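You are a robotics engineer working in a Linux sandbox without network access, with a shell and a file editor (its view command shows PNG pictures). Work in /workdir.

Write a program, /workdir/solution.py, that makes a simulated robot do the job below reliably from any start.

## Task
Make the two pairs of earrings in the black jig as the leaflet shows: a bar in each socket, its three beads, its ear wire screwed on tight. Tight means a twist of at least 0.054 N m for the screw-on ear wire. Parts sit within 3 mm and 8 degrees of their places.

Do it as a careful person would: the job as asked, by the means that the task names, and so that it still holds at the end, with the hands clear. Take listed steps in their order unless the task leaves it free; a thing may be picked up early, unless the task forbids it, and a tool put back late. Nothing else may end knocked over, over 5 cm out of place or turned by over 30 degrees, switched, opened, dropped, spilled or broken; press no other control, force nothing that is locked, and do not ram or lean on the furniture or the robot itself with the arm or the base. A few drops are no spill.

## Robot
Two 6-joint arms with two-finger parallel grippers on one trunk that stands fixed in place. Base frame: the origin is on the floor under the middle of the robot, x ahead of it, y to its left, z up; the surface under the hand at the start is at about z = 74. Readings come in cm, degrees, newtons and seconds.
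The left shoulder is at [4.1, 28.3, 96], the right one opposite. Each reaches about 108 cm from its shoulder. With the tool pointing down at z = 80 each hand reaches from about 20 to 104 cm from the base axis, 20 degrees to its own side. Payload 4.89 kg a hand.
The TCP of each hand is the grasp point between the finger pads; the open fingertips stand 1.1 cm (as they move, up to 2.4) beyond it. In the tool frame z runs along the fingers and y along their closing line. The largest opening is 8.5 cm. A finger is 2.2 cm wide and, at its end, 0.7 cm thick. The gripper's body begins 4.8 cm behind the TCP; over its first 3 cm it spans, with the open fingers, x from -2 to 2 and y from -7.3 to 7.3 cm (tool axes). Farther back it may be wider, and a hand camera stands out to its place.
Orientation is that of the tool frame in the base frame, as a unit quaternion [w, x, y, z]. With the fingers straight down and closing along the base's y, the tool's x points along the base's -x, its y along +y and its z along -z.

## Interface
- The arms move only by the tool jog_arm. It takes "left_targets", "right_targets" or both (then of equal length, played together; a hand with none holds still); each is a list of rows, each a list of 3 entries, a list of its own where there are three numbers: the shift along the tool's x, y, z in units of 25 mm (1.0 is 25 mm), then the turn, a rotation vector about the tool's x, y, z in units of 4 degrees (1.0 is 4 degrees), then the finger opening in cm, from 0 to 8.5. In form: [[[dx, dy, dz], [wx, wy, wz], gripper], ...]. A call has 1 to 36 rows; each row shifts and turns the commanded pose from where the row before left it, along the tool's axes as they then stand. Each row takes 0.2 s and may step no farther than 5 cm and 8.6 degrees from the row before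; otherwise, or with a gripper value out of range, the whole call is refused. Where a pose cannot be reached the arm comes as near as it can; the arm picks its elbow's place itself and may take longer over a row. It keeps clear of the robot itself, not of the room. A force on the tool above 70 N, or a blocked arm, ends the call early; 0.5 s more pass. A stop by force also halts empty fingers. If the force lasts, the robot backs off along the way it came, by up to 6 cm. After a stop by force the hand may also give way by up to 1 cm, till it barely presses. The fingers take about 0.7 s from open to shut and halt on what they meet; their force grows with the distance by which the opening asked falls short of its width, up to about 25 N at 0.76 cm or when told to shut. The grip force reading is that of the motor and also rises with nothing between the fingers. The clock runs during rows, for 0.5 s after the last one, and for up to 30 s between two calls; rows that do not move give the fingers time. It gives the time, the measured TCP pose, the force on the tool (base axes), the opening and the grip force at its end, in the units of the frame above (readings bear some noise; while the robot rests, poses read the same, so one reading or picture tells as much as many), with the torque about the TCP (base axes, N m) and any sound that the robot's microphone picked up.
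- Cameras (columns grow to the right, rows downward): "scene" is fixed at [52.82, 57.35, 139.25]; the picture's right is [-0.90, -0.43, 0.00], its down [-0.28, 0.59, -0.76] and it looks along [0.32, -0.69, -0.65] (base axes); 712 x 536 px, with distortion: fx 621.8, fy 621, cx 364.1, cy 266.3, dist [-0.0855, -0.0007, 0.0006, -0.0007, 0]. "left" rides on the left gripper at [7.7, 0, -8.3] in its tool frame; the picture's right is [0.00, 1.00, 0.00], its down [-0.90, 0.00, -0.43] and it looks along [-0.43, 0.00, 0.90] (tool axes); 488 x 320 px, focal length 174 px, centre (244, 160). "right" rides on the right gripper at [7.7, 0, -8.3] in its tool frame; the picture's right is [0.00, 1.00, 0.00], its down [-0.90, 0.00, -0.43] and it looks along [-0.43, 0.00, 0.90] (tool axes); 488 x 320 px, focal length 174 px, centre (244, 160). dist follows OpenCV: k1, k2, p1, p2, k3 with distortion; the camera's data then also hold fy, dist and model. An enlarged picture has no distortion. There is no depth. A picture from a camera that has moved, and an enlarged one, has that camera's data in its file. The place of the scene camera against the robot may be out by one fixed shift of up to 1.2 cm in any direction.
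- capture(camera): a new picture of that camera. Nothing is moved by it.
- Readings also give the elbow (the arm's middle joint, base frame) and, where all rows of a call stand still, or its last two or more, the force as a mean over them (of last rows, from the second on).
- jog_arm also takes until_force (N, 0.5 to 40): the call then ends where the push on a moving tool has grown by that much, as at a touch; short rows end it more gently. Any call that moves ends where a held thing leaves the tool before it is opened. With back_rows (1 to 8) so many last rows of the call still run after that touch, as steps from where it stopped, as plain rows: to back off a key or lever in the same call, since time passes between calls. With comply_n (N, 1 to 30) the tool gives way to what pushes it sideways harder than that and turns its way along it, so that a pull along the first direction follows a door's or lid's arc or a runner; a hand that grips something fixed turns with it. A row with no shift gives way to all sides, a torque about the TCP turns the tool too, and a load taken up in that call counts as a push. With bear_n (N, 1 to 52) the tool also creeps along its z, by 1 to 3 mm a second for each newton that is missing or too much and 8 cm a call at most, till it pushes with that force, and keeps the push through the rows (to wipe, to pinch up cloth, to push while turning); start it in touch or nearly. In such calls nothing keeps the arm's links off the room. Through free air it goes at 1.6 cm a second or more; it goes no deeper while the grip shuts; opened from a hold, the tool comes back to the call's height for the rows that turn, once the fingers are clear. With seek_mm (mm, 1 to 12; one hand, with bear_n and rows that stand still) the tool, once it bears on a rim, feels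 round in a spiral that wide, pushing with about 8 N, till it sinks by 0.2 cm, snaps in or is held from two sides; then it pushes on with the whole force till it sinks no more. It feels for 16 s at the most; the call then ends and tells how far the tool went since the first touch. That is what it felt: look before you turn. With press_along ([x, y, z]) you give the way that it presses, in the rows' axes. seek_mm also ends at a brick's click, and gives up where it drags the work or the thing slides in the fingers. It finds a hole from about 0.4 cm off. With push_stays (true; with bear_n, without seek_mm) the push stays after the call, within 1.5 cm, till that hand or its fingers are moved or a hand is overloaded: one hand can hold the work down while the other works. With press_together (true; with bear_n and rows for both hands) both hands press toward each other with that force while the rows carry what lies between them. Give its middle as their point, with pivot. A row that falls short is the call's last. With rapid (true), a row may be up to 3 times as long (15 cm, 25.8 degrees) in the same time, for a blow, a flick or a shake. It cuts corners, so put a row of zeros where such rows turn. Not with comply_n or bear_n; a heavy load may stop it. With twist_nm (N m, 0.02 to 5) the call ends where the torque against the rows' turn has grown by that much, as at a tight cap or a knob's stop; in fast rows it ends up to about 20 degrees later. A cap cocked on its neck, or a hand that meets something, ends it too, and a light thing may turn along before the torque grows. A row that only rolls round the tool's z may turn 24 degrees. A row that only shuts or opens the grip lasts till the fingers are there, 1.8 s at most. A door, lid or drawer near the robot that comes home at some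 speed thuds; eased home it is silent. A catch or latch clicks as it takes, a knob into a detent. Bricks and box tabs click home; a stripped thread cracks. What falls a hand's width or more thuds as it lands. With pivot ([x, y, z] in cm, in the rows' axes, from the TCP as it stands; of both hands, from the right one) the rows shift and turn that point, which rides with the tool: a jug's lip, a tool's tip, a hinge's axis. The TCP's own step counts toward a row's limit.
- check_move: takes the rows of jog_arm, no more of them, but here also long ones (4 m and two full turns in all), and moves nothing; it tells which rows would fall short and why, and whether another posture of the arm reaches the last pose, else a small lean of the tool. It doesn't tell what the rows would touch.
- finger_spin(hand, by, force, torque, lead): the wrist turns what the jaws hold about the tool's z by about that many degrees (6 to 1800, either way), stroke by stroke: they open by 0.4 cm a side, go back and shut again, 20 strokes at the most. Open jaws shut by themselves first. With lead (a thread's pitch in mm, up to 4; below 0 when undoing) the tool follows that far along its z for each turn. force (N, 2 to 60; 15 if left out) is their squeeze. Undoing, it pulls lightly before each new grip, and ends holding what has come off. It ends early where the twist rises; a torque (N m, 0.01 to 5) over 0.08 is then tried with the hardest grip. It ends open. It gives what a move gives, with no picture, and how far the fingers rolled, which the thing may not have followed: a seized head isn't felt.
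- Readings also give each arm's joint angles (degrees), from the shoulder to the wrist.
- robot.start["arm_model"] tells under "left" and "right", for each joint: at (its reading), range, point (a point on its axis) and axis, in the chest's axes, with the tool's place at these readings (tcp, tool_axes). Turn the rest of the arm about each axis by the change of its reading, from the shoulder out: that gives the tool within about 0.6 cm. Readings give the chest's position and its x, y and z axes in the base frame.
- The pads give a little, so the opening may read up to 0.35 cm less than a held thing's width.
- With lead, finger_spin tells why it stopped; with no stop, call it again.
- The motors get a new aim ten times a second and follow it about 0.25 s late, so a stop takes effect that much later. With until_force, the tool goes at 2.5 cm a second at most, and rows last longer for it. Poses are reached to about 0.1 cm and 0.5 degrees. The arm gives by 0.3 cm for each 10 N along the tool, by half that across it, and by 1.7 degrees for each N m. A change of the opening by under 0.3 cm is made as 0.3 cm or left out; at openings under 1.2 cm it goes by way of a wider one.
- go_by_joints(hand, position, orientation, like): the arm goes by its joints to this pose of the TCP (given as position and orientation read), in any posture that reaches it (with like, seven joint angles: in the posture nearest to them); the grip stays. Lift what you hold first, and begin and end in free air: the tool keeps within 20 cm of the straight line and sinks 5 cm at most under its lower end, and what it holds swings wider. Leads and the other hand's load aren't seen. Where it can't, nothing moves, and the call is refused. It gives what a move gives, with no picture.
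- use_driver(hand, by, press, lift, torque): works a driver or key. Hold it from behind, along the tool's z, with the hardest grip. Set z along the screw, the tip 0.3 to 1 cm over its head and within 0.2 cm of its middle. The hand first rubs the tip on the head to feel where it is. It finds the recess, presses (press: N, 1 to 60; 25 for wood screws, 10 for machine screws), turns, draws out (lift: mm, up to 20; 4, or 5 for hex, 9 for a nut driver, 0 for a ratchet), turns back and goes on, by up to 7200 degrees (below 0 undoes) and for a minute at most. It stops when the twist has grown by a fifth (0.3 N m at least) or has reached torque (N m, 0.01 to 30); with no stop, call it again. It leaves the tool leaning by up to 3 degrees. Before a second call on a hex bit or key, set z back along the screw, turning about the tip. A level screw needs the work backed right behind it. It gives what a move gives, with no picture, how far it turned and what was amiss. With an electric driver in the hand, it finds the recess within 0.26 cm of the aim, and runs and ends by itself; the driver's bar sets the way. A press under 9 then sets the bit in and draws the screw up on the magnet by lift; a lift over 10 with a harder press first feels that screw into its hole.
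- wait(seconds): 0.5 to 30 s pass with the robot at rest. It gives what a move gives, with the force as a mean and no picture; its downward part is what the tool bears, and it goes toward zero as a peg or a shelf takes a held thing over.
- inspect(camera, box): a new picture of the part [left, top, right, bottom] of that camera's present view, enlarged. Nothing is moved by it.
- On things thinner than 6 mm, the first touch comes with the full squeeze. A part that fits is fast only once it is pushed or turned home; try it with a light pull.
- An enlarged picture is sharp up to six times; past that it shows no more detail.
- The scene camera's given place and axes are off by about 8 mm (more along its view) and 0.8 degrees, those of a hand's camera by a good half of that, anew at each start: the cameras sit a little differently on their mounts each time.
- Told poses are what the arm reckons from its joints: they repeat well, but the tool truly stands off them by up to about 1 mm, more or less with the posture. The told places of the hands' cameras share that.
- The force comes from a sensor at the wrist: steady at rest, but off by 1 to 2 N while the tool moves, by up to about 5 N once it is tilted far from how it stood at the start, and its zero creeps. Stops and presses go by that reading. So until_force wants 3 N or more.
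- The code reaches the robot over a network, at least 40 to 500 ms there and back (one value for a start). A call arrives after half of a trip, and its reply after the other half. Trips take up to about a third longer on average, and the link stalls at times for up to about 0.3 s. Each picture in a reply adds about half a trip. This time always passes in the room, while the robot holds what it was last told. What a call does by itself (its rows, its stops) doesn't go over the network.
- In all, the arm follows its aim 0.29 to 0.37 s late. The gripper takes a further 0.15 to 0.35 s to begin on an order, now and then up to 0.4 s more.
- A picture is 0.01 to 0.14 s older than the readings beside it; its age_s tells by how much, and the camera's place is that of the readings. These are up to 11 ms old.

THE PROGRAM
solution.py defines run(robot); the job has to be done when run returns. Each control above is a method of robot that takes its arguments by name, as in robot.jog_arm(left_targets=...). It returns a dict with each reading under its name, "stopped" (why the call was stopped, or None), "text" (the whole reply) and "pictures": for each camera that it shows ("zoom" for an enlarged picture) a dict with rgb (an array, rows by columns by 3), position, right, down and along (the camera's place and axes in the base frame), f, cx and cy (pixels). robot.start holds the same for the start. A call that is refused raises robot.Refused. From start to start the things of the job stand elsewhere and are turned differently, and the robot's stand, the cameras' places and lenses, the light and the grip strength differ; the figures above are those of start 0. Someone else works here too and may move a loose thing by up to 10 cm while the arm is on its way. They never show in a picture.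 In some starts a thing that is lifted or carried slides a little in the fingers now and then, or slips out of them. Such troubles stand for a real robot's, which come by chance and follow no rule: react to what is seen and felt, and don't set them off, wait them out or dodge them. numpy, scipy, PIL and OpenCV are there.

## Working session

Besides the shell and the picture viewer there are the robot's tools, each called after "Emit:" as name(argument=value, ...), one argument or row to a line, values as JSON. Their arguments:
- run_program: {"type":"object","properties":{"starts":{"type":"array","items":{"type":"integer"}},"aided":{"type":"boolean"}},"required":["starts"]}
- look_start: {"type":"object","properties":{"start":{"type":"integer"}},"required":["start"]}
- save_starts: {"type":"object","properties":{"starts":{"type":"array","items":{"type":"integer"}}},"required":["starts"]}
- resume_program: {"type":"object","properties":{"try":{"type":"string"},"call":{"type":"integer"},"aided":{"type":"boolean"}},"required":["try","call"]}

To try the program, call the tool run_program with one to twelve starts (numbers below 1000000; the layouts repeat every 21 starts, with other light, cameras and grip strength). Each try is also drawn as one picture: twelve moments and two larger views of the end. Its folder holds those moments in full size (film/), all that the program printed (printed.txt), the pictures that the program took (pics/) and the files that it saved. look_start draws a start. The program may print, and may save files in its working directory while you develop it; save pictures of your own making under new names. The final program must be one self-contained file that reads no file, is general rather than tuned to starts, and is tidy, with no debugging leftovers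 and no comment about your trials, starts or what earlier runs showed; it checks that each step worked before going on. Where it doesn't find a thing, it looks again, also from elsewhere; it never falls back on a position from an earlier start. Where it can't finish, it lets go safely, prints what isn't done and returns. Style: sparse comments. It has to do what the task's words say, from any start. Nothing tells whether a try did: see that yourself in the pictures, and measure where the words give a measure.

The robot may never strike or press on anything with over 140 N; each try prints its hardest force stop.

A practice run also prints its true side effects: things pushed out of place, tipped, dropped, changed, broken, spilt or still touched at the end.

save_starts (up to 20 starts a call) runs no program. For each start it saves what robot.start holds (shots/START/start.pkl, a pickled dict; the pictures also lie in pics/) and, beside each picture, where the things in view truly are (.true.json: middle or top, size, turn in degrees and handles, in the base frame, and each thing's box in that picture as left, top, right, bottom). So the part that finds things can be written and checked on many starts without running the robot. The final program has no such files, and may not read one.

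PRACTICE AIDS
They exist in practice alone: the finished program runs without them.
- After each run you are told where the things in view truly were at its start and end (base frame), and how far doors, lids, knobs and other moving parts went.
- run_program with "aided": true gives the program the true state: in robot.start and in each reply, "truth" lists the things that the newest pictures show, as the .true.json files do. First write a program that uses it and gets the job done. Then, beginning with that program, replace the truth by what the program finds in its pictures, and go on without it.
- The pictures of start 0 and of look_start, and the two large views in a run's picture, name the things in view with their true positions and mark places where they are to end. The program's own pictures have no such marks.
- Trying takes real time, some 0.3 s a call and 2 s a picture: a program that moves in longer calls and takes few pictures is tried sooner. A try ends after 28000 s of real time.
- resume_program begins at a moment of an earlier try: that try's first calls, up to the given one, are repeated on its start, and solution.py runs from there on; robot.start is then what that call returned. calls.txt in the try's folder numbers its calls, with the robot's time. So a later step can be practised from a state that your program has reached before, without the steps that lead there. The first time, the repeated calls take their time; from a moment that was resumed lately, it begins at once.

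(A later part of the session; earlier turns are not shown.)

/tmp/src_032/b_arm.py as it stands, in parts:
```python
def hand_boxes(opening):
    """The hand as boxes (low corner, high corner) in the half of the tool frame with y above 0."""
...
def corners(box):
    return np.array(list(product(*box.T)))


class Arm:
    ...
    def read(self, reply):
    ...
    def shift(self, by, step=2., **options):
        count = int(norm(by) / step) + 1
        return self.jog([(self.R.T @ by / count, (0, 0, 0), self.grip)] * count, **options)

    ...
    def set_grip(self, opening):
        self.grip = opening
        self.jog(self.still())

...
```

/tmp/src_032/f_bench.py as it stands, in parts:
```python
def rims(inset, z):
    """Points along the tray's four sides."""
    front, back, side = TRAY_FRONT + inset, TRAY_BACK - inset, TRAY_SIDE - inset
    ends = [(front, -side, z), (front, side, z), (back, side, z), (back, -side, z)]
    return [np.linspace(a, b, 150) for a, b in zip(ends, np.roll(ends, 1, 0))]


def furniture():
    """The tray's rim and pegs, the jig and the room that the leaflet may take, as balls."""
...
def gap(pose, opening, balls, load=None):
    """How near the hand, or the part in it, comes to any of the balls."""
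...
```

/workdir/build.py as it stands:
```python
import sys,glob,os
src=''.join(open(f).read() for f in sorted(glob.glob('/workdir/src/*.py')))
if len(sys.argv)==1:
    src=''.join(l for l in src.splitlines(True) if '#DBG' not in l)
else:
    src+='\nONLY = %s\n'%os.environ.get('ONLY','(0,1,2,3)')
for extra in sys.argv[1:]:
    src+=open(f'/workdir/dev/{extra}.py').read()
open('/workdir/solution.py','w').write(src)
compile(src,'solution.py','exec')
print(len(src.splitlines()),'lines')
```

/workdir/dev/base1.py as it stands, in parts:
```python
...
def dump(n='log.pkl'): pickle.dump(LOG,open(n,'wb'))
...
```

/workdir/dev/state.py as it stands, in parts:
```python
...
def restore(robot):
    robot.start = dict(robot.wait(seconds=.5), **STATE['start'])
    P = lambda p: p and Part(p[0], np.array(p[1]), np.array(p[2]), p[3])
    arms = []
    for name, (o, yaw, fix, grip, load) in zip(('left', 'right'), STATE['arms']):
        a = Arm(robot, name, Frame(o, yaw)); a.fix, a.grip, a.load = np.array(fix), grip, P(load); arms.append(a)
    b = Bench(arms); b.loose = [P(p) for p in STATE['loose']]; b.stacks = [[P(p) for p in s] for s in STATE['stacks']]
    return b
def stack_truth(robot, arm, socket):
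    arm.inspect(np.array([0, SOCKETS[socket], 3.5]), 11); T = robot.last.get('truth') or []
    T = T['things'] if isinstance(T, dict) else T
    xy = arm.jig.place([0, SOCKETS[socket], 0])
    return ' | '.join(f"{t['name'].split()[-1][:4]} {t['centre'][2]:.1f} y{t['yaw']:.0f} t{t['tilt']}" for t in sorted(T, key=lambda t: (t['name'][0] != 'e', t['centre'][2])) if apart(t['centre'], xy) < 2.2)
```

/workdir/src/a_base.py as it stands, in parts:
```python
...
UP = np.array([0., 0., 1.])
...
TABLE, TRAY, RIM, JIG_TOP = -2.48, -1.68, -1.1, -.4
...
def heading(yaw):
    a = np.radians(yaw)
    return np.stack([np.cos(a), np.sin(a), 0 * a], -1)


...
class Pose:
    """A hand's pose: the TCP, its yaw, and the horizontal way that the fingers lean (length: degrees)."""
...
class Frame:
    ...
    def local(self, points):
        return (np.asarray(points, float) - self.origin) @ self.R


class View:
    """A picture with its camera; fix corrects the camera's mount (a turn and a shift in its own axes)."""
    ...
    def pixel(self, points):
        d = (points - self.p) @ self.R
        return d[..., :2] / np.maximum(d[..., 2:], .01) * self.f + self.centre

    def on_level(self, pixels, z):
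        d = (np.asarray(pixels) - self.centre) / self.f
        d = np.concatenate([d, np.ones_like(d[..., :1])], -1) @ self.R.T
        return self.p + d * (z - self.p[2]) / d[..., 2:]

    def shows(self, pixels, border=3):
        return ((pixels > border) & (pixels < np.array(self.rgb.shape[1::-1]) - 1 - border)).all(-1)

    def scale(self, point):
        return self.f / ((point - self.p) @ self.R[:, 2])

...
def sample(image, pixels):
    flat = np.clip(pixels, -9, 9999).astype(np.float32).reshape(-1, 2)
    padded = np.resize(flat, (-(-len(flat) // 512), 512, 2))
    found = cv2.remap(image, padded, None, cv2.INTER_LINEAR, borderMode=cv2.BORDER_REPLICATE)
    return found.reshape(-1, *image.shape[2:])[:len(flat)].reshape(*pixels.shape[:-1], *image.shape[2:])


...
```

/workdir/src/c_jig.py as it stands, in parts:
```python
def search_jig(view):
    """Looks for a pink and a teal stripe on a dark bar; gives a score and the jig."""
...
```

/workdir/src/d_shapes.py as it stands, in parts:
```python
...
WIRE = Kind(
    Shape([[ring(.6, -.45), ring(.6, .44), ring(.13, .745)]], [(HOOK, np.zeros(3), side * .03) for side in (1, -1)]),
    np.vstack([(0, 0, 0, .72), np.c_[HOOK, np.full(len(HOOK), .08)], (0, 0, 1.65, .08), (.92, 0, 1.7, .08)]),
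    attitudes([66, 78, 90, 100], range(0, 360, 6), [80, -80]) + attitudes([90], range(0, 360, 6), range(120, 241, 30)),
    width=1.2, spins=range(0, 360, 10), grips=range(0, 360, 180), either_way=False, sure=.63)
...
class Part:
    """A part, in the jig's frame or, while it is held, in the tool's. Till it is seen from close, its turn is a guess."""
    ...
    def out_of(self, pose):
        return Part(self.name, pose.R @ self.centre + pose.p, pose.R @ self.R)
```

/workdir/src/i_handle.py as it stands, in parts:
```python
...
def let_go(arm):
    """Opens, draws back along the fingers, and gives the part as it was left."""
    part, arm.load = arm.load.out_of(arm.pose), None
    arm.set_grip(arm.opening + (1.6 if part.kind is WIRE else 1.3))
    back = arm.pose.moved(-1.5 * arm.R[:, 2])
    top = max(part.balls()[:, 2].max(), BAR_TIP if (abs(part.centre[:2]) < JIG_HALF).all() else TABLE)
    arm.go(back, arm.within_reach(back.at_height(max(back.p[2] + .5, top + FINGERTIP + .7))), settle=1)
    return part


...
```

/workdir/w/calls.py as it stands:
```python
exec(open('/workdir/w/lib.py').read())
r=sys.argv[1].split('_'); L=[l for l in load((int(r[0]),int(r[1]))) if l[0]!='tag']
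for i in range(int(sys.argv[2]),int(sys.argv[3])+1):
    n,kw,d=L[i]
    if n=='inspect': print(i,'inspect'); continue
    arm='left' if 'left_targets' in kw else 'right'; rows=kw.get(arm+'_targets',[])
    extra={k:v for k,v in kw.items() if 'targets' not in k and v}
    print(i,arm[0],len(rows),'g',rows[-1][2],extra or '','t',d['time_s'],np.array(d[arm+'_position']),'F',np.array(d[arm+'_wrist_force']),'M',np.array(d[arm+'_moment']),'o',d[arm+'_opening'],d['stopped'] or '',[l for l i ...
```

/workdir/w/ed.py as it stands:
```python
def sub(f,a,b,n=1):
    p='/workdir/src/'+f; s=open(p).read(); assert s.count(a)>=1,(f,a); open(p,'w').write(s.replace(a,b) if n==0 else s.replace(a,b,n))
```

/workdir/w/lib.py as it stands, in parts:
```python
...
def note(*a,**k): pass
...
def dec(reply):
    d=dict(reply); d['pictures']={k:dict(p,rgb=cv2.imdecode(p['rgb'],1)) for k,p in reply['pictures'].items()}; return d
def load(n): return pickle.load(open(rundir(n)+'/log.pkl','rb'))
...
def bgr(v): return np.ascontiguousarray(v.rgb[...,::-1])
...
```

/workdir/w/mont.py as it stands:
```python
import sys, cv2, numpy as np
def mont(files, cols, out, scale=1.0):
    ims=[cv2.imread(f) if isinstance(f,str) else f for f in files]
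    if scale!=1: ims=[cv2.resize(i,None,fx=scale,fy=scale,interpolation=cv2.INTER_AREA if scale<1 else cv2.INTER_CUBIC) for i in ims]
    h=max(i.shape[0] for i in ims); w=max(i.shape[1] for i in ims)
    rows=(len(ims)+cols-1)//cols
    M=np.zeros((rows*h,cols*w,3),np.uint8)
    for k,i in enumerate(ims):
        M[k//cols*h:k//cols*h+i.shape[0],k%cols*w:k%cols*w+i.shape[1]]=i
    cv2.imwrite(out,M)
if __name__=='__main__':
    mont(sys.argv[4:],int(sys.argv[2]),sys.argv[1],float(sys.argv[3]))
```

View /workdir/w/m1.png

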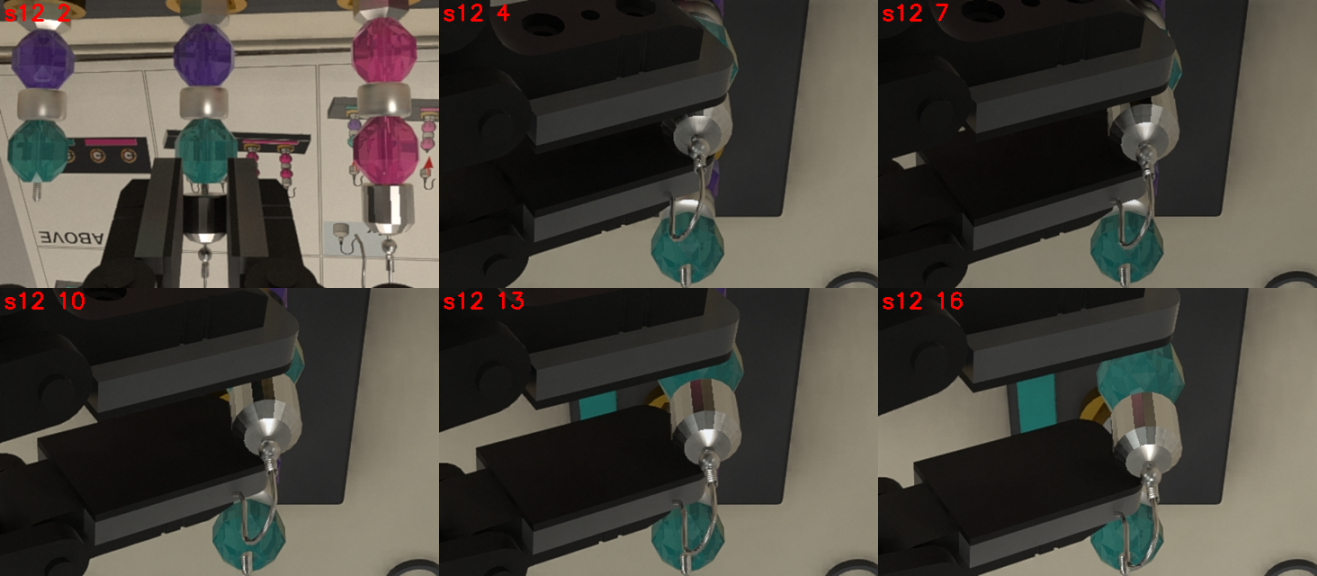

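```bash
cd /workdir; cat > /tmp/e.py <<'E'
exec(open('/workdir/w/ed.py').read())
sub('i_handle.py','''    part, arm.load = arm.load.out_of(arm.pose), None
    arm.set_grip(arm.opening + (1.6 if part.kind is WIRE else 1.3))
''','''    part, width, arm.load = arm.load.out_of(arm.pose), arm.opening, None
    if part.kind is WIRE:
        # The hook's end may rest on a finger's edge, which would drag it along in opening.
        arm.set_grip(width + .35)
        arm.shift(-.6 * arm.R[:, 2] * [1, 1, 0])
    arm.set_grip(width + (1.6 if part.kind is WIRE else 1.3))
''')
E
python3 /tmp/e.py; cat > dev/exp.py <<'E'

def run(robot):
    bench = restore(robot); left, arm = bench.arms
    def tr(tag):
        note(tag, arm.opening, arm.force, stack_truth(robot, arm, 2))
    sg, sh = arm.set_grip, arm.shift
    arm.set_grip = lambda g: (sg(g), tr('grip'))
    arm.shift = lambda *a, **k: (sh(*a, **k), tr('shift'))
    arm.load = Part('wire', np.array([-.5, 0, 2.18]), arm.R.T)
    let_go(arm); tr('end')
E
python3 build.py state exp wrap
grep -E "plan|TROUBLE|drag" runs/034_start15/notes.txt | tail -18 | cut -c1-170;  grep -E "plan|TROUBLE|drag" runs/034_start16/notes.txt | tail -16 | cut -c1-170
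```

```text
1522 lines
363 plan teal 2 right [ -3.85 -20.99  -0.89] lies 0 tilt 0 [0.   0.   1.78] 2.8 0.9 (22, 0) t 516.1
383 plan teal 3 right [-14.47   9.53  -0.92] lies 0 tilt 0 [0.   0.   1.78] 2.8 0.9 (22, 0) t 541.7
402 plan wire 0 left [ 6.79 27.83 -1.82] lies 65 tilt 0 [-0.16  0.77  1.78] 4.31759964463012 3.6 None t 549.4
409 TROUBLE wire 0 <run_path>.Trouble: a finger met something on its way to the wire None 4.38
413 plan wire 0 left [ 6.75 27.82 -1.79] lies 66 tilt 0 [-0.75  0.89  1.93] 4.4191862023230835 5.1 None t 590.8
419 TROUBLE wire 0 <run_path>.Trouble: a finger met something on its way to the wire None 4.38
423 plan wire 0 left [ 6.79 27.85 -1.83] lies 67 tilt 0 [-0.17  0.78  1.81] 4.312501616340486 5.6 None t 603.1
430 TROUBLE wire 0 <run_path>.Trouble: a finger met something on its way to the wire None 4.38
434 plan wire 0 left [ 6.85 28.02 -1.63] lies 68 tilt 0 [-0.13  0.79  1.74] 4.334717210716096 7.8 None t 616.5
439 TROUBLE wire 0 <run_path>.Trouble: a finger met something on its way to the wire None 4.38
443 plan wire 0 left [ 6.79 27.83 -1.8 ] lies 66 tilt 0 [-0.15  0.78  1.72] 4.314406311001522 9.6 None t 628.0
448 TROUBLE wire 0 <run_path>.Trouble: a finger met something on its way to the wire None 4.38
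452 plan wire 0 left [ 6.86 27.88 -1.87] lies 65 tilt 0 [-0.23  0.75  1.72] 4.256697891137541 11.7 None t 639.2
457 TROUBLE wire 0 <run_path>.Trouble: a finger met something on its way to the wire None 4.38
461 plan wire 0 left [ 6.75 27.95 -1.63] lies 71 tilt 0 [0.6  0.69 1.83] 4.167869341885928 13.6 None t 650.6
466 TROUBLE wire 0 <run_path>.Trouble: a finger met something on its way to the wire None 4.09
470 plan wire 0 left [ 6.8  27.82 -1.84] lies 66 tilt 0 [-0.17  0.77  1.81] 4.305562941078278 15.6 None t 662.8
475 TROUBLE wire 0 <run_path>.Trouble: a finger met something on its way to the wire None 4.38
299 plan rondelle 3 right [ 10.05 -27.96  -2.1 ] lies 0 tilt 28 [0.8 0.  2.3] 2.5 6.4 (15, 28) t 405.7
304 TROUBLE rondelle 3 <run_path>.Trouble: a finger met something on its way to the rondelle None 2.48
308 plan rondelle 3 right [ 10.03 -27.97  -2.15] lies 0 tilt 28 [ 0.8 -0.   2.3] 2.5 8.4 (15, 28) t 417.2
313 TROUBLE rondelle 3 <run_path>.Trouble: a finger met something on its way to the rondelle None 2.48
317 plan rondelle 3 right [ 10.   -27.96  -2.07] lies 0 tilt 28 [ 0.8 -0.   2.3] 2.5 10.3 (15, 28) t 427.5
323 TROUBLE rondelle 3 <run_path>.Trouble: a finger met something on its way to the rondelle None 2.48
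327 plan rondelle 3 right [ 10.02 -27.98  -2.13] lies 0 tilt 28 [0.8 0.  2.3] 2.5 12.5 (15, 28) t 438.7
332 TROUBLE rondelle 3 <run_path>.Trouble: a finger met something on its way to the rondelle None 2.48
336 plan rondelle 3 right [ 10.01 -27.96  -2.08] lies 0 tilt 28 [0.8 0.  2.3] 2.5 14.4 (15, 28) t 448.8
341 TROUBLE rondelle 3 <run_path>.Trouble: a finger met something on its way to the rondelle None 2.48
345 plan rondelle 3 right [ 10.03 -27.99  -2.09] lies 0 tilt 28 [0.8 0.  2.3] 2.5 16.4 (15, 28) t 458.3
350 TROUBLE rondelle 3 <run_path>.Trouble: a finger met something on its way to the rondelle None 2.48
354 plan rondelle 3 right [ 10.03 -27.98  -2.12] lies 0 tilt 28 [0.8 0.  2.3] 2.5 18.5 (15, 28) t 468.1
359 TROUBLE rondelle 3 <run_path>.Trouble: a finger met something on its way to the rondelle None 2.48
365 drag rondelle right [0.03 0.03 0.1 ] [-0.  -1.8  0. ] [-0.2 -0.1 -0.3]
366 dragged [ 0.04 -1.76  0.1 ] [-0.1  1.2  3.9] None
```

Emit:
resume_program(
  try="runs/034_start12",
  call=645,
  aided=true,
)

```text
start 12: the program ran to its end; ended at 1350 s after 9 calls; force stops 0; side effects: none; picture: runs/036_start12/film.png
truly, at the start (base frame, cm): earring bar middle [61.7, 4.7, 77.6], turned 0.0 degrees; chunky pink bicone middle [69.7, -12.9, 75.6], turned 65.0 degrees; silver rondelle middle [63.4, -14.0, 75.2], turned -1.0 degrees; chunky pink bicone middle [85.1, -8.1, 75.6], turned 102.0 degrees; earring bar middle [57.1, 4.7, 77.6], turned 0.0 degrees; chunky pink bicone middle [62.7, -9.5, 75.6], turned 71.0 degrees; silver rondelle middle [53.8, -13.2, 75.2], turned 148.0 degrees; chunky pink bicone middle [46.4, -0.7, 74.8], turned -94.0 degrees; earring bar middle [88.7, 4.7, 77.6], turned 0.0 degrees; chunky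 purple bicone middle [90.1, -17.1, 75.6], turned 81.0 degrees; silver rondelle middle [63.0, -6.1, 75.2], turned -115.0 degrees; chunky teal bicone middle [94.9, -19.7, 74.8], turned 64.0 degrees; earring bar middle [93.3, 4.7, 77.6], turned 0.0 degrees; chunky purple bicone middle [107.0, -9.3, 74.8], turned -60.0 degrees; silver rondelle middle [86.0, -15.7, 75.2], turned -142.0 degrees; chunky teal bicone middle [98.5, -11.6, 75.6], turned -57.0 degrees
truly, at the end (base frame, cm): earring bar middle [73.0, -0.8, 78.8], turned -5.0 degrees; chunky pink bicone middle [68.6, -0.8, 80.3], turned 93.0 degrees; silver rondelle middle [73.0, -0.8, 79.1], turned -11.0 degrees; chunky pink bicone middle [73.0, -0.8, 80.3], turned 175.0 degrees; earring bar middle [68.6, -0.8, 78.8], turned -5.0 degrees; chunky pink bicone middle [73.0, -0.9, 77.9], turned 26.0 degrees; silver rondelle middle [77.5, -0.8, 79.1], turned -144.0 degrees; chunky pink bicone middle [68.5, -0.8, 77.9], turned -62.0 degrees; earring bar middle [77.4, -0.8, 78.8], turned 1.0 degrees; chunky purple bicone middle [77.4, -0.9, 77.9], turned 71.0 degrees; silver rondelle middle [68.5, -0.8, 79.1], turned -49.0 degrees; chunky teal bicone middle [81.8, -0.7, 80.3], turned 0.0 degrees; earring bar middle [81.8, -0.8, 78.8], turned -2.0 degrees; chunky purple bicone middle [81.8, -0.7, 77.9], turned 21.0 degrees; silver rondelle middle [81.8, -0.7, 79.1], turned 135.0 degrees; chunky teal bicone middle [77.4, -0.8, 80.3], turned -43.0 degrees
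3 grip 1.48 [ 4.1  -0.01  3.  ] bar 78.8 y1 t2 | bico 77.9 y71 t2 | rond 79.1 y-144 t2 | bico 80.3 y-43 t2
5 shift 1.48 [ 4.4  -0.11  2.7 ] bar 78.8 y1 t0 | bico 77.9 y71 t0 | rond 79.1 y-144 t0 | bico 80.3 y-43 t0
7 grip 2.76 [ 4.4  -0.11  2.6 ] bar 78.8 y1 t0 | bico 77.9 y71 t0 | rond 79.1 y-144 t0 | bico 80.3 y-43 t0
9 end 2.76 [ 3.8  -0.21  2.1 ] bar 78.8 y1 t0 | bico 77.9 y71 t0 | rond 79.1 y-144 t0 | bico 80.3 y-43 t0
calls 10 real 18 cpu 1
```

```bash
cd /workdir; python3 w/calls.py 34_15 404 409 | cut -c1-150;  python3 w/calls.py 34_16 300 304 | cut -c1-150; grep -h "cal " runs/034_start1[56]/notes.txt; cat > /tmp/s.py <<'E'
exec(open('/workdir/w/lib.py').read())
ims=[]
for n,calls in (((34,15),(400,402,405)),((34,16),(297,299,301))):
    cal={}; i=-1
    for name,kw,d in load(n):
        if name=='tag':
            if 'origin' in kw: cal[d[1]]=(Frame(kw['origin'],kw['yaw']),kw['fix'])
            continue
        i+=1
        if name=='inspect' and calls[0]-1<=i<=calls[-1]+1:
            v=View(dec(d)['pictures']['zoom'],*cal[kw['camera']]); im=bgr(v)
            for rs,col in ((rims(0,TABLE),(0,0,255)),(rims(.25,RIM),(0,255,0)),(rims(.6,TRAY),(255,0,0))):
                for u in v.pixel(np.vstack(rs)):
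                    if abs(u).max()<3000: cv2.circle(im,tuple(np.round(u).astype(int).tolist()),2,col,-1)
            im=cv2.resize(im,(488,320)); cv2.putText(im,f's{n[1]} {i}',(4,22),0,.8,(0,0,255),2); ims.append(im)
mont(ims,3,'/workdir/w/m1.png',.9)
E
python3 /tmp/s.py
```

```text
404 l 10 g 4.31759964463012 {'rapid': True} t 582.8 [90.93 26.86 78.87] F [-0.6  0.8 -1.1] M [-0.12 -0.07  0.  ] o 4.38  
405 inspect
406 l 2 g 4.31759964463012  t 584.1 [91.05 26.84 78.04] F [ 0.1  0.1 -0.2] M [-0.01  0.01  0.  ] o 4.38  
407 l 1 g 4.31759964463012  t 585.0 [91.05 26.82 77.91] F [-0.1 -0.1 -0.2] M [ 0.03 -0.01  0.  ] o 4.38  
408 l 6 g 4.31759964463012 {'until_force': 4} t 586.9 [91.09 26.82 77.05] F [-0.4  0.4  0.7] M [-0.01 -0.08  0.01] o 4.38 stopped in row 6 (left hand)
409 l 2 g 4.31759964463012  t 588.0 [91.09 26.79 79.61] F [-0.5 -0.4 -0.4] M [ 0.08 -0.06  0.01] o 4.38  
300 r 13 g 2.5 {'rapid': True} t 409.6 [ 94.36 -27.79  79.48] F [ 0.9 -0.5 -1.2] M [0.03 0.14 0.01] o 2.48  
301 inspect
302 r 2 g 2.5  t 410.9 [ 94.13 -27.77  78.27] F [ 0.7 -0.2 -0.6] M [0.02 0.13 0.02] o 2.48  
303 r 6 g 2.5 {'until_force': 4} t 412.8 [ 94.18 -27.87  77.19] F [ 1.3 -1.3 -1. ] M [ 0.    0.16 -0.01] o 2.48 stopped in row 6 (right hand): the for
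304 r 2 g 2.5  t 413.9 [ 94.17 -27.85  79.79] F [ 0.8 -0.6 -1.2] M [0.04 0.14 0.01] o 2.48  
18 cal left [84.19 -0.24 76.55] 0.07 [-0.15  0.12  0.28 -0.18  0.57 -0.39] 0.98
35 cal right [84.2  -0.18 76.37] -0.09 [ 0.31  0.11  0.24 -0.33 -0.46 -0.72] 0.97
18 cal left [84.22 -0.3  76.54] -0.06 [ 0.33 -0.02 -0.03  0.21 -0.04 -0.11] 0.99
35 cal right [84.27 -0.22 76.52] 0.0 [-0.13  0.18 -0.32 -0.07  0.35  0.46] 0.97
```

View /workdir/w/m1.png

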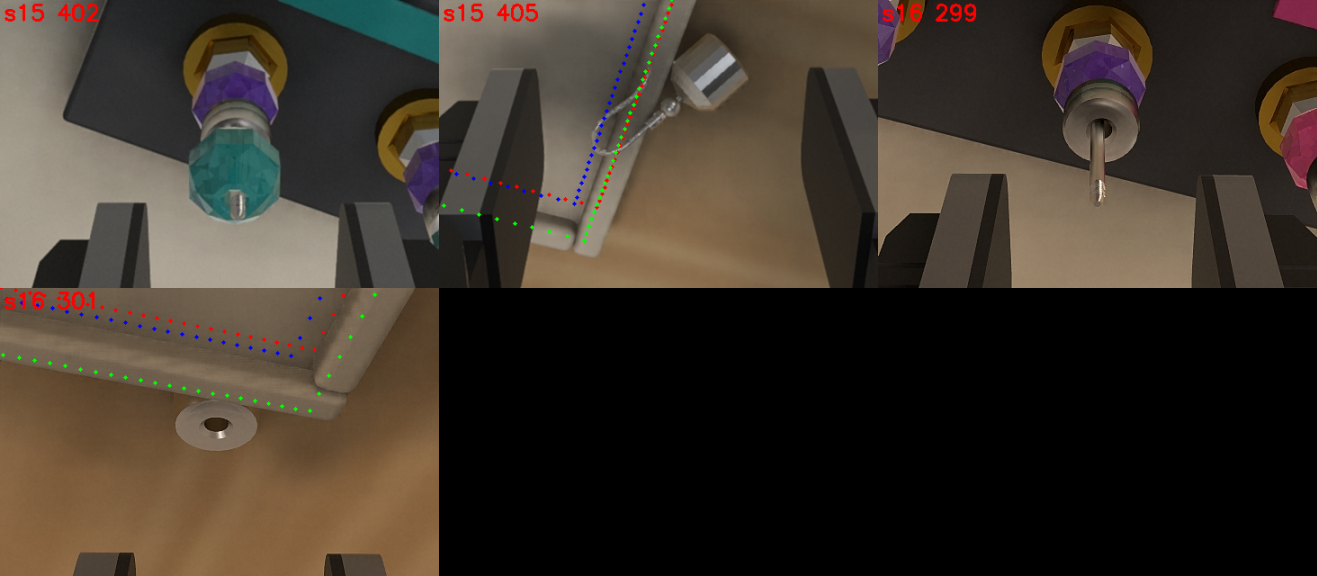

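```bash
cd /workdir; cat > /tmp/s.py <<'E'
exec(open('/workdir/w/lib.py').read())
ims=[]
for n,lo,hi in (((34,16),305,312),((34,15),410,414),((34,16),360,370)):
    cal={}; i=-1
    for name,kw,d in load(n):
        if name=='tag':
            if 'origin' in kw: cal[d[1]]=(Frame(kw['origin'],kw['yaw']),kw['fix'])
            continue
        i+=1
        if n==(34,16) and i==303:
            J=cal['right'][0]; w,x,y,z=d['right_orientation']; P=Pose([0,0,0],0); P.R=J.R.T@Rotation.from_quat([x,y,z,w]).as_matrix(); P.p=J.local(d['right_position'])
            print('stop',P.p,P.R,gap(P,2.5,furniture())); 
            for s in(1,-1): print(corners(hand_boxes(2.5)[0])[[1,3,5,7]]*[1,s,1]@P.R.T+P.p)
        if name=='inspect' and lo<=i<=hi:
            v=View(dec(d)['pictures']['zoom'],*cal[kw['camera']]); im=bgr(v); print(i,v.p,v.R[:,2])
            for rs,col in ((rims(0,TABLE),(0,0,255)),(rims(.25,RIM),(0,255,0)),(rims(.6,TRAY),(255,0,0))):
                for u in v.pixel(np.vstack(rs)):
                    if abs(u).max()<3000: cv2.circle(im,tuple(np.round(u).astype(int).tolist()),2,col,-1)
            im=cv2.resize(im,(488,320)); cv2.putText(im,f's{n[1]} {i}',(4,22),0,.8,(0,0,255),2); ims.append(im)
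mont(ims[:9],3,'/workdir/w/m1.png',.9)
E
python3 /tmp/s.py; python3 - <<'E'
import json,glob
for f in glob.glob('/workdir/shots/16/pics/*scene*.true.json')+glob.glob('/workdir/shots/16/*scene*.true.json'):
    d=json.load(open(f)); T=d['things'] if isinstance(d,dict) else d
    print(set(t['name'] for t in T))
E
```

```text
stop [  9.91 -27.65   0.67] [[-0.23  0.97  0.12]
 [ 0.85  0.26 -0.46]
 [-0.47 -0.   -0.88]] 0.29633180606884235
[[ 11.66 -29.34  -0.92]
 [ 12.33 -29.16  -0.92]
 [ 11.15 -27.47  -1.96]
 [ 11.82 -27.29  -1.96]]
[[  9.24 -30.    -0.91]
 [  8.57 -30.18  -0.91]
 [  8.73 -28.12  -1.95]
 [  8.06 -28.31  -1.95]]
306 [  5.94 -28.29  14.86] [ 0.51 -0.25 -0.82]
308 [  3.01 -23.05  12.87] [ 0.39 -0.27 -0.88]
310 [  7.27 -17.83   6.6 ] [ 0.21 -0.78 -0.59]
411 [ 3.62 27.9  16.21] [ 0.53  0.12 -0.84]
413 [-0.51 25.28 13.71] [ 0.41  0.14 -0.9 ]
stop [  9.91 -27.65   0.67] [[-0.23  0.97  0.12]
 [ 0.85  0.26 -0.46]
 [-0.47 -0.   -0.88]] 0.29633180606884235
[[ 11.66 -29.34  -0.92]
 [ 12.33 -29.16  -0.92]
 [ 11.15 -27.47  -1.96]
 [ 11.82 -27.29  -1.96]]
[[  9.24 -30.    -0.91]
 [  8.57 -30.18  -0.91]
 [  8.73 -28.12  -1.95]
 [  8.06 -28.31  -1.95]]
361 [  6.07 -28.27  14.87] [ 0.51 -0.26 -0.82]
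363 [  3.03 -23.04  12.95] [ 0.39 -0.27 -0.88]
{'chunky purple bicone', 'silver rondelle', 'chunky pink bicone', 'chunky teal bicone', 'earring bar'}
```

View /workdir/w/m1.png

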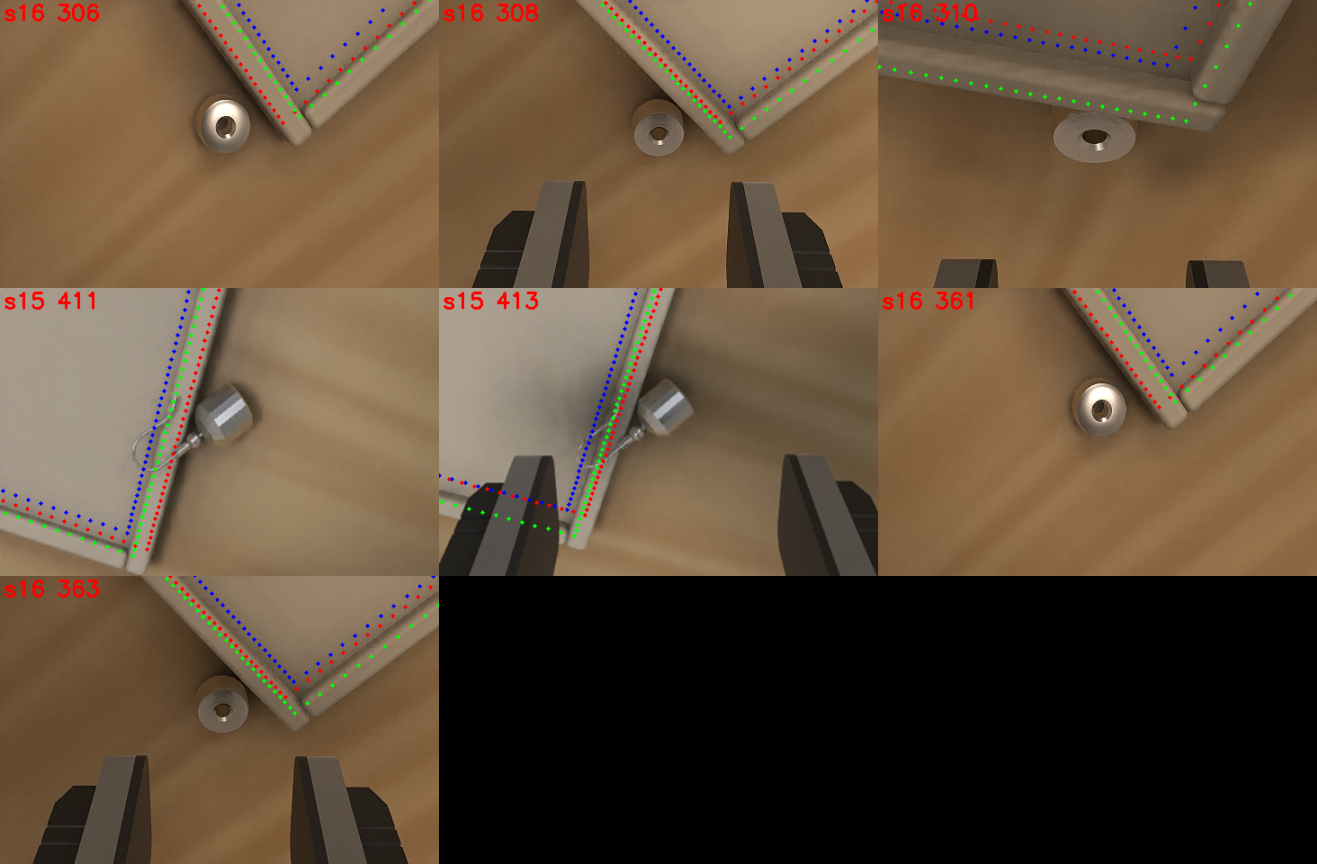

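```bash
cd /workdir; cat > /tmp/s.py <<'E'
exec(open('/workdir/w/lib.py').read())
rows=[]
for s in (4,8,9,12,15,16):
    cal={}; i=-1; best={}
    for name,kw,d in load((34,s)):
        if name=='tag':
            if 'origin' in kw: cal[d[1]]=(Frame(kw['origin'],kw['yaw']),kw['fix'])
            continue
        i+=1
        if name=='inspect' and len(cal)==2:
            p=d['pictures']['zoom']; J,fix=cal[kw['camera']]; v=View(dict(p,rgb=np.zeros((320,488,3),np.uint8)),J,fix)
            for side,(ax,val) in dict(front=(0,-17.3),back=(0,11.1),left=(1,26.8),right=(1,-26.8)).items():
                c=v.on_level(np.array([244,160.]),RIM); c[ax]=val
                if abs(c[1-ax])>(24 if ax==0 else 9) and not(ax==1 and -15<c[0]<9): continue
                u=v.pixel(c)
                if not v.shows(u,25): continue
                q=abs(v.p[ax]-val)/(v.p[2]-RIM)+8/v.scale(c)
                if side not in best or q<best[side][0]: best[side]=(q,d,kw,c,ax,J,fix)
    row=[]
    for side in('front','back','left','right'):
        if side not in best: row.append(np.zeros((120,300,3),np.uint8)); continue
        q,d,kw,c,ax,J,fix=best[side]; v=View(dec(d)['pictures']['zoom'],J,fix)
        g=np.tile(c,(120,300,1)); sg=np.sign(c[ax]); g[...,ax]+=sg*(np.arange(300)-150)[None]/100; g[...,1-ax]+=(np.arange(120)-60)[:,None]/50
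        im=sample(v.rgb.astype(np.float32),v.pixel(g))[...,::-1]; im=np.ascontiguousarray(((im-im.mean())*2.5+128).clip(0,255).astype(np.uint8))
        for x in range(0,300,10): cv2.line(im,(x,119),(x,100 if x==150 else 108 if x%50==0 else 114),(0,0,255))
        cv2.putText(im,f's{s} {side} {sg*(v.p[ax]-c[ax])/(v.p[2]-RIM):.2f}',(2,14),0,.5,(255,0,0),1); row.append(im)
    rows.append(np.hstack(row))
cv2.imwrite('/workdir/w/m1.png',np.vstack(rows))
E
python3 /tmp/s.py
```

```text
(no output)
```

View /workdir/w/m1.png

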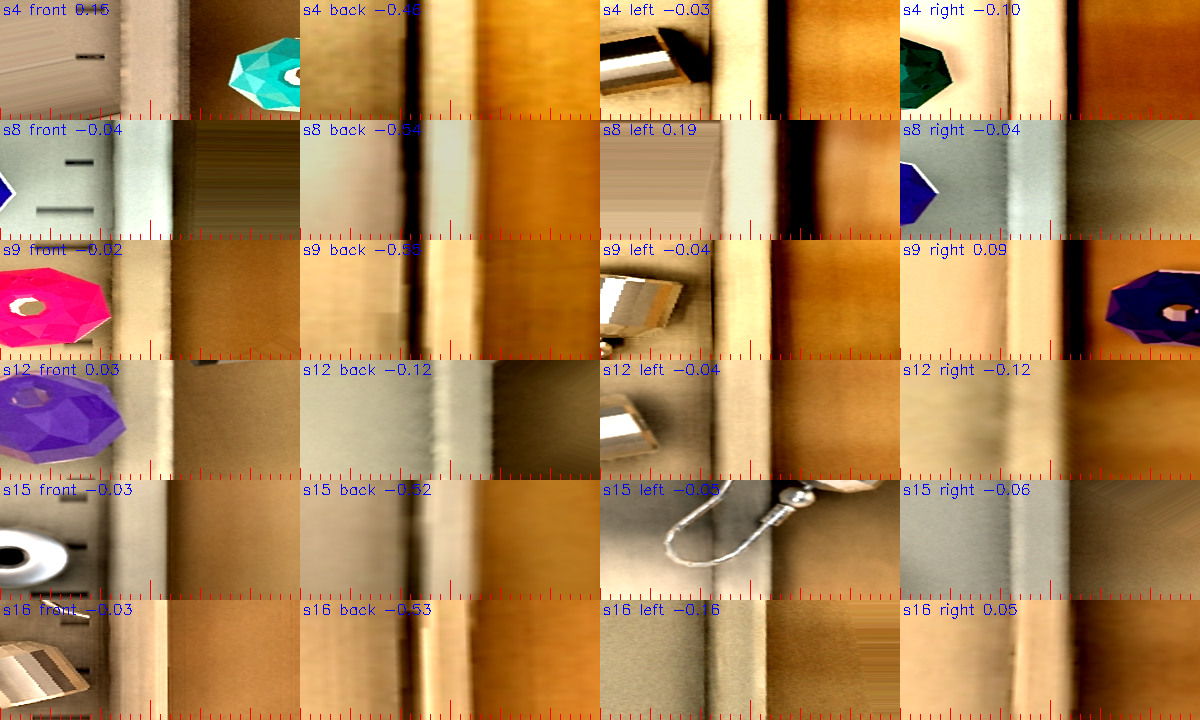

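```bash
cd /workdir; cat > /tmp/s.py <<'E'
exec(open('/workdir/w/lib.py').read())
ims=[]
for s in (13,12,10,2):
    st=pickle.load(open(f'/workdir/shots/{s}/start.pkl','rb')); v=View(st['pictures']['scene']); _,J=search_jig(v); v=View(st['pictures']['scene'],J); im=bgr(v)
    for x in (-30,-20,11.5,14,20,25):
        for y in range(-40,41,10):
            u=v.pixel(np.array([x,y,TABLE])); cv2.circle(im,tuple(np.round(u).astype(int).tolist()),2,(0,0,255),-1)
    ims.append(im)
mont(ims,2,'/workdir/w/m1.png',.95)
E
python3 /tmp/s.py; grep -h -B1 -A3 "not where\|not there" runs/03[24]_*/notes.txt | grep -E "not there|spot" | head -40 | cut -c1-80
```

```text
469 not there wire [-1.24 19.06 -1.1 ]
475 spot [-9.3 19.8] None wire
483 not there teal [-8.48 15.32 -0.93]
485 spot [-5.3  8.9] teal teal
247 not there purple [-13.81   2.68  -0.9 ]
253 spot [-14.5  -2.6] purple purple
501 not there wire [ 7.28 28.14 -1.92]
713 not there wire [ 4.56 -8.25 -0.96]
173 not there pink [ 9.5  28.8  -1.68]
751 not there wire [  8.96 -27.56  -1.9 ]
600 not there wire [-9.48 -0.05 -1.14]
606 spot [-7.6 -0. ] None wire
287 not there rondelle [-12.71  -0.74  -1.3 ]
300 spot [-7.   4.1] None rondelle
455 not there wire [-15.64  11.94  -1.08]
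461 spot [-13.5  12.2] None wire
```

View /workdir/w/m1.png

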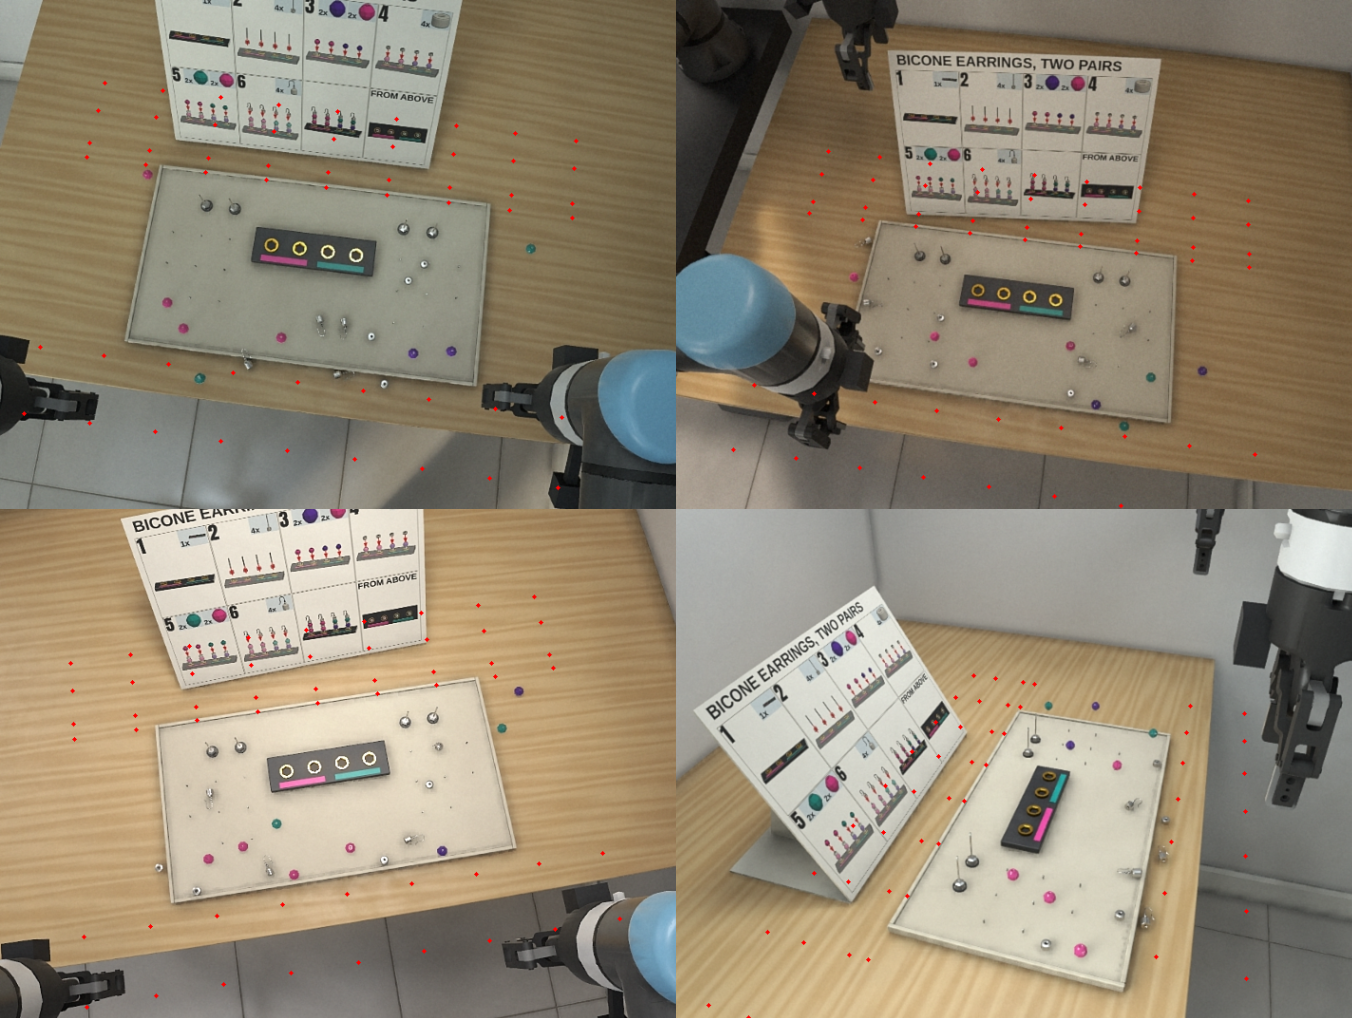

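```bash
cd /workdir; cat > /tmp/s.py <<'E'
exec(open('/workdir/w/lib.py').read())
V={}
for s in range(21):
    st=pickle.load(open(f'/workdir/shots/{s}/start.pkl','rb')); v=View(st['pictures']['scene']); _,J=search_jig(v); V[s]=View(st['pictures']['scene'],J)
pickle.dump({s:(v.rgb,v.p,v.R,v.f,v.centre) for s,v in V.items()},open('/tmp/scn.pkl','wb'))
print(st['pictures']['scene'].keys())
for s,px in ((12,[(906-676,213),(1136-676,222),(1160-676,58),(889-676,51)]),(2,[(852-676,901-509),(968-676,733-509),(875-676,587-509),(695-676,711-509)])):
    v=V[s]; px=np.array(px)/.95
    def quad(x): 
        a=heading(x[2]+90); b=heading(x[2])*np.sin(np.radians(x[3]))+UP*np.cos(np.radians(x[3])); o=np.array([x[0],x[1],TABLE])
        return np.array([o+a*x[4]/2,o-a*x[4]/2,o-a*x[4]/2+b*x[5],o+a*x[4]/2+b*x[5]])
    r=least_squares(lambda x:(v.pixel(quad(x))-px).ravel(),[15,0,0,30,42,30]); print(s,r.x,r.fun)
ims=[]
for s,v in V.items():
    y,x=np.meshgrid(np.arange(36,-36,-.18),np.arange(26,8,-.18)); im=np.ascontiguousarray(sample(v.rgb,v.pixel(np.stack([x,y,0*x+TABLE],-1)))[...,::-1])
    for yy in range(-30,31,5): cv2.line(im,(int((36-yy)/.18),72),(int((36-yy)/.18),62 if yy%10==0 else 67),(0,0,255))
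    cv2.putText(im,str(s),(2,14),0,.5,(255,0,0),1); ims.append(im)
cv2.imwrite('/workdir/w/m1.png',np.vstack([np.hstack(ims[k:k+3]) for k in range(0,21,3)]))
E
python3 /tmp/s.py
```

```text
dict_keys(['position', 'right', 'down', 'along', 'f', 'cx', 'cy', 'fy', 'dist', 'model', 'age_s', 'rgb'])
12 [15.78  1.3   5.54 33.82 42.16 29.  ] [-0.21  0.67 -0.2  -0.68  0.17  0.49  0.17 -0.48]
2 [17.8   2.28  0.37 29.35 40.91 29.15] [ 0.67 -0.32 -0.85  0.23  0.88  0.13 -0.65  0.05]
```

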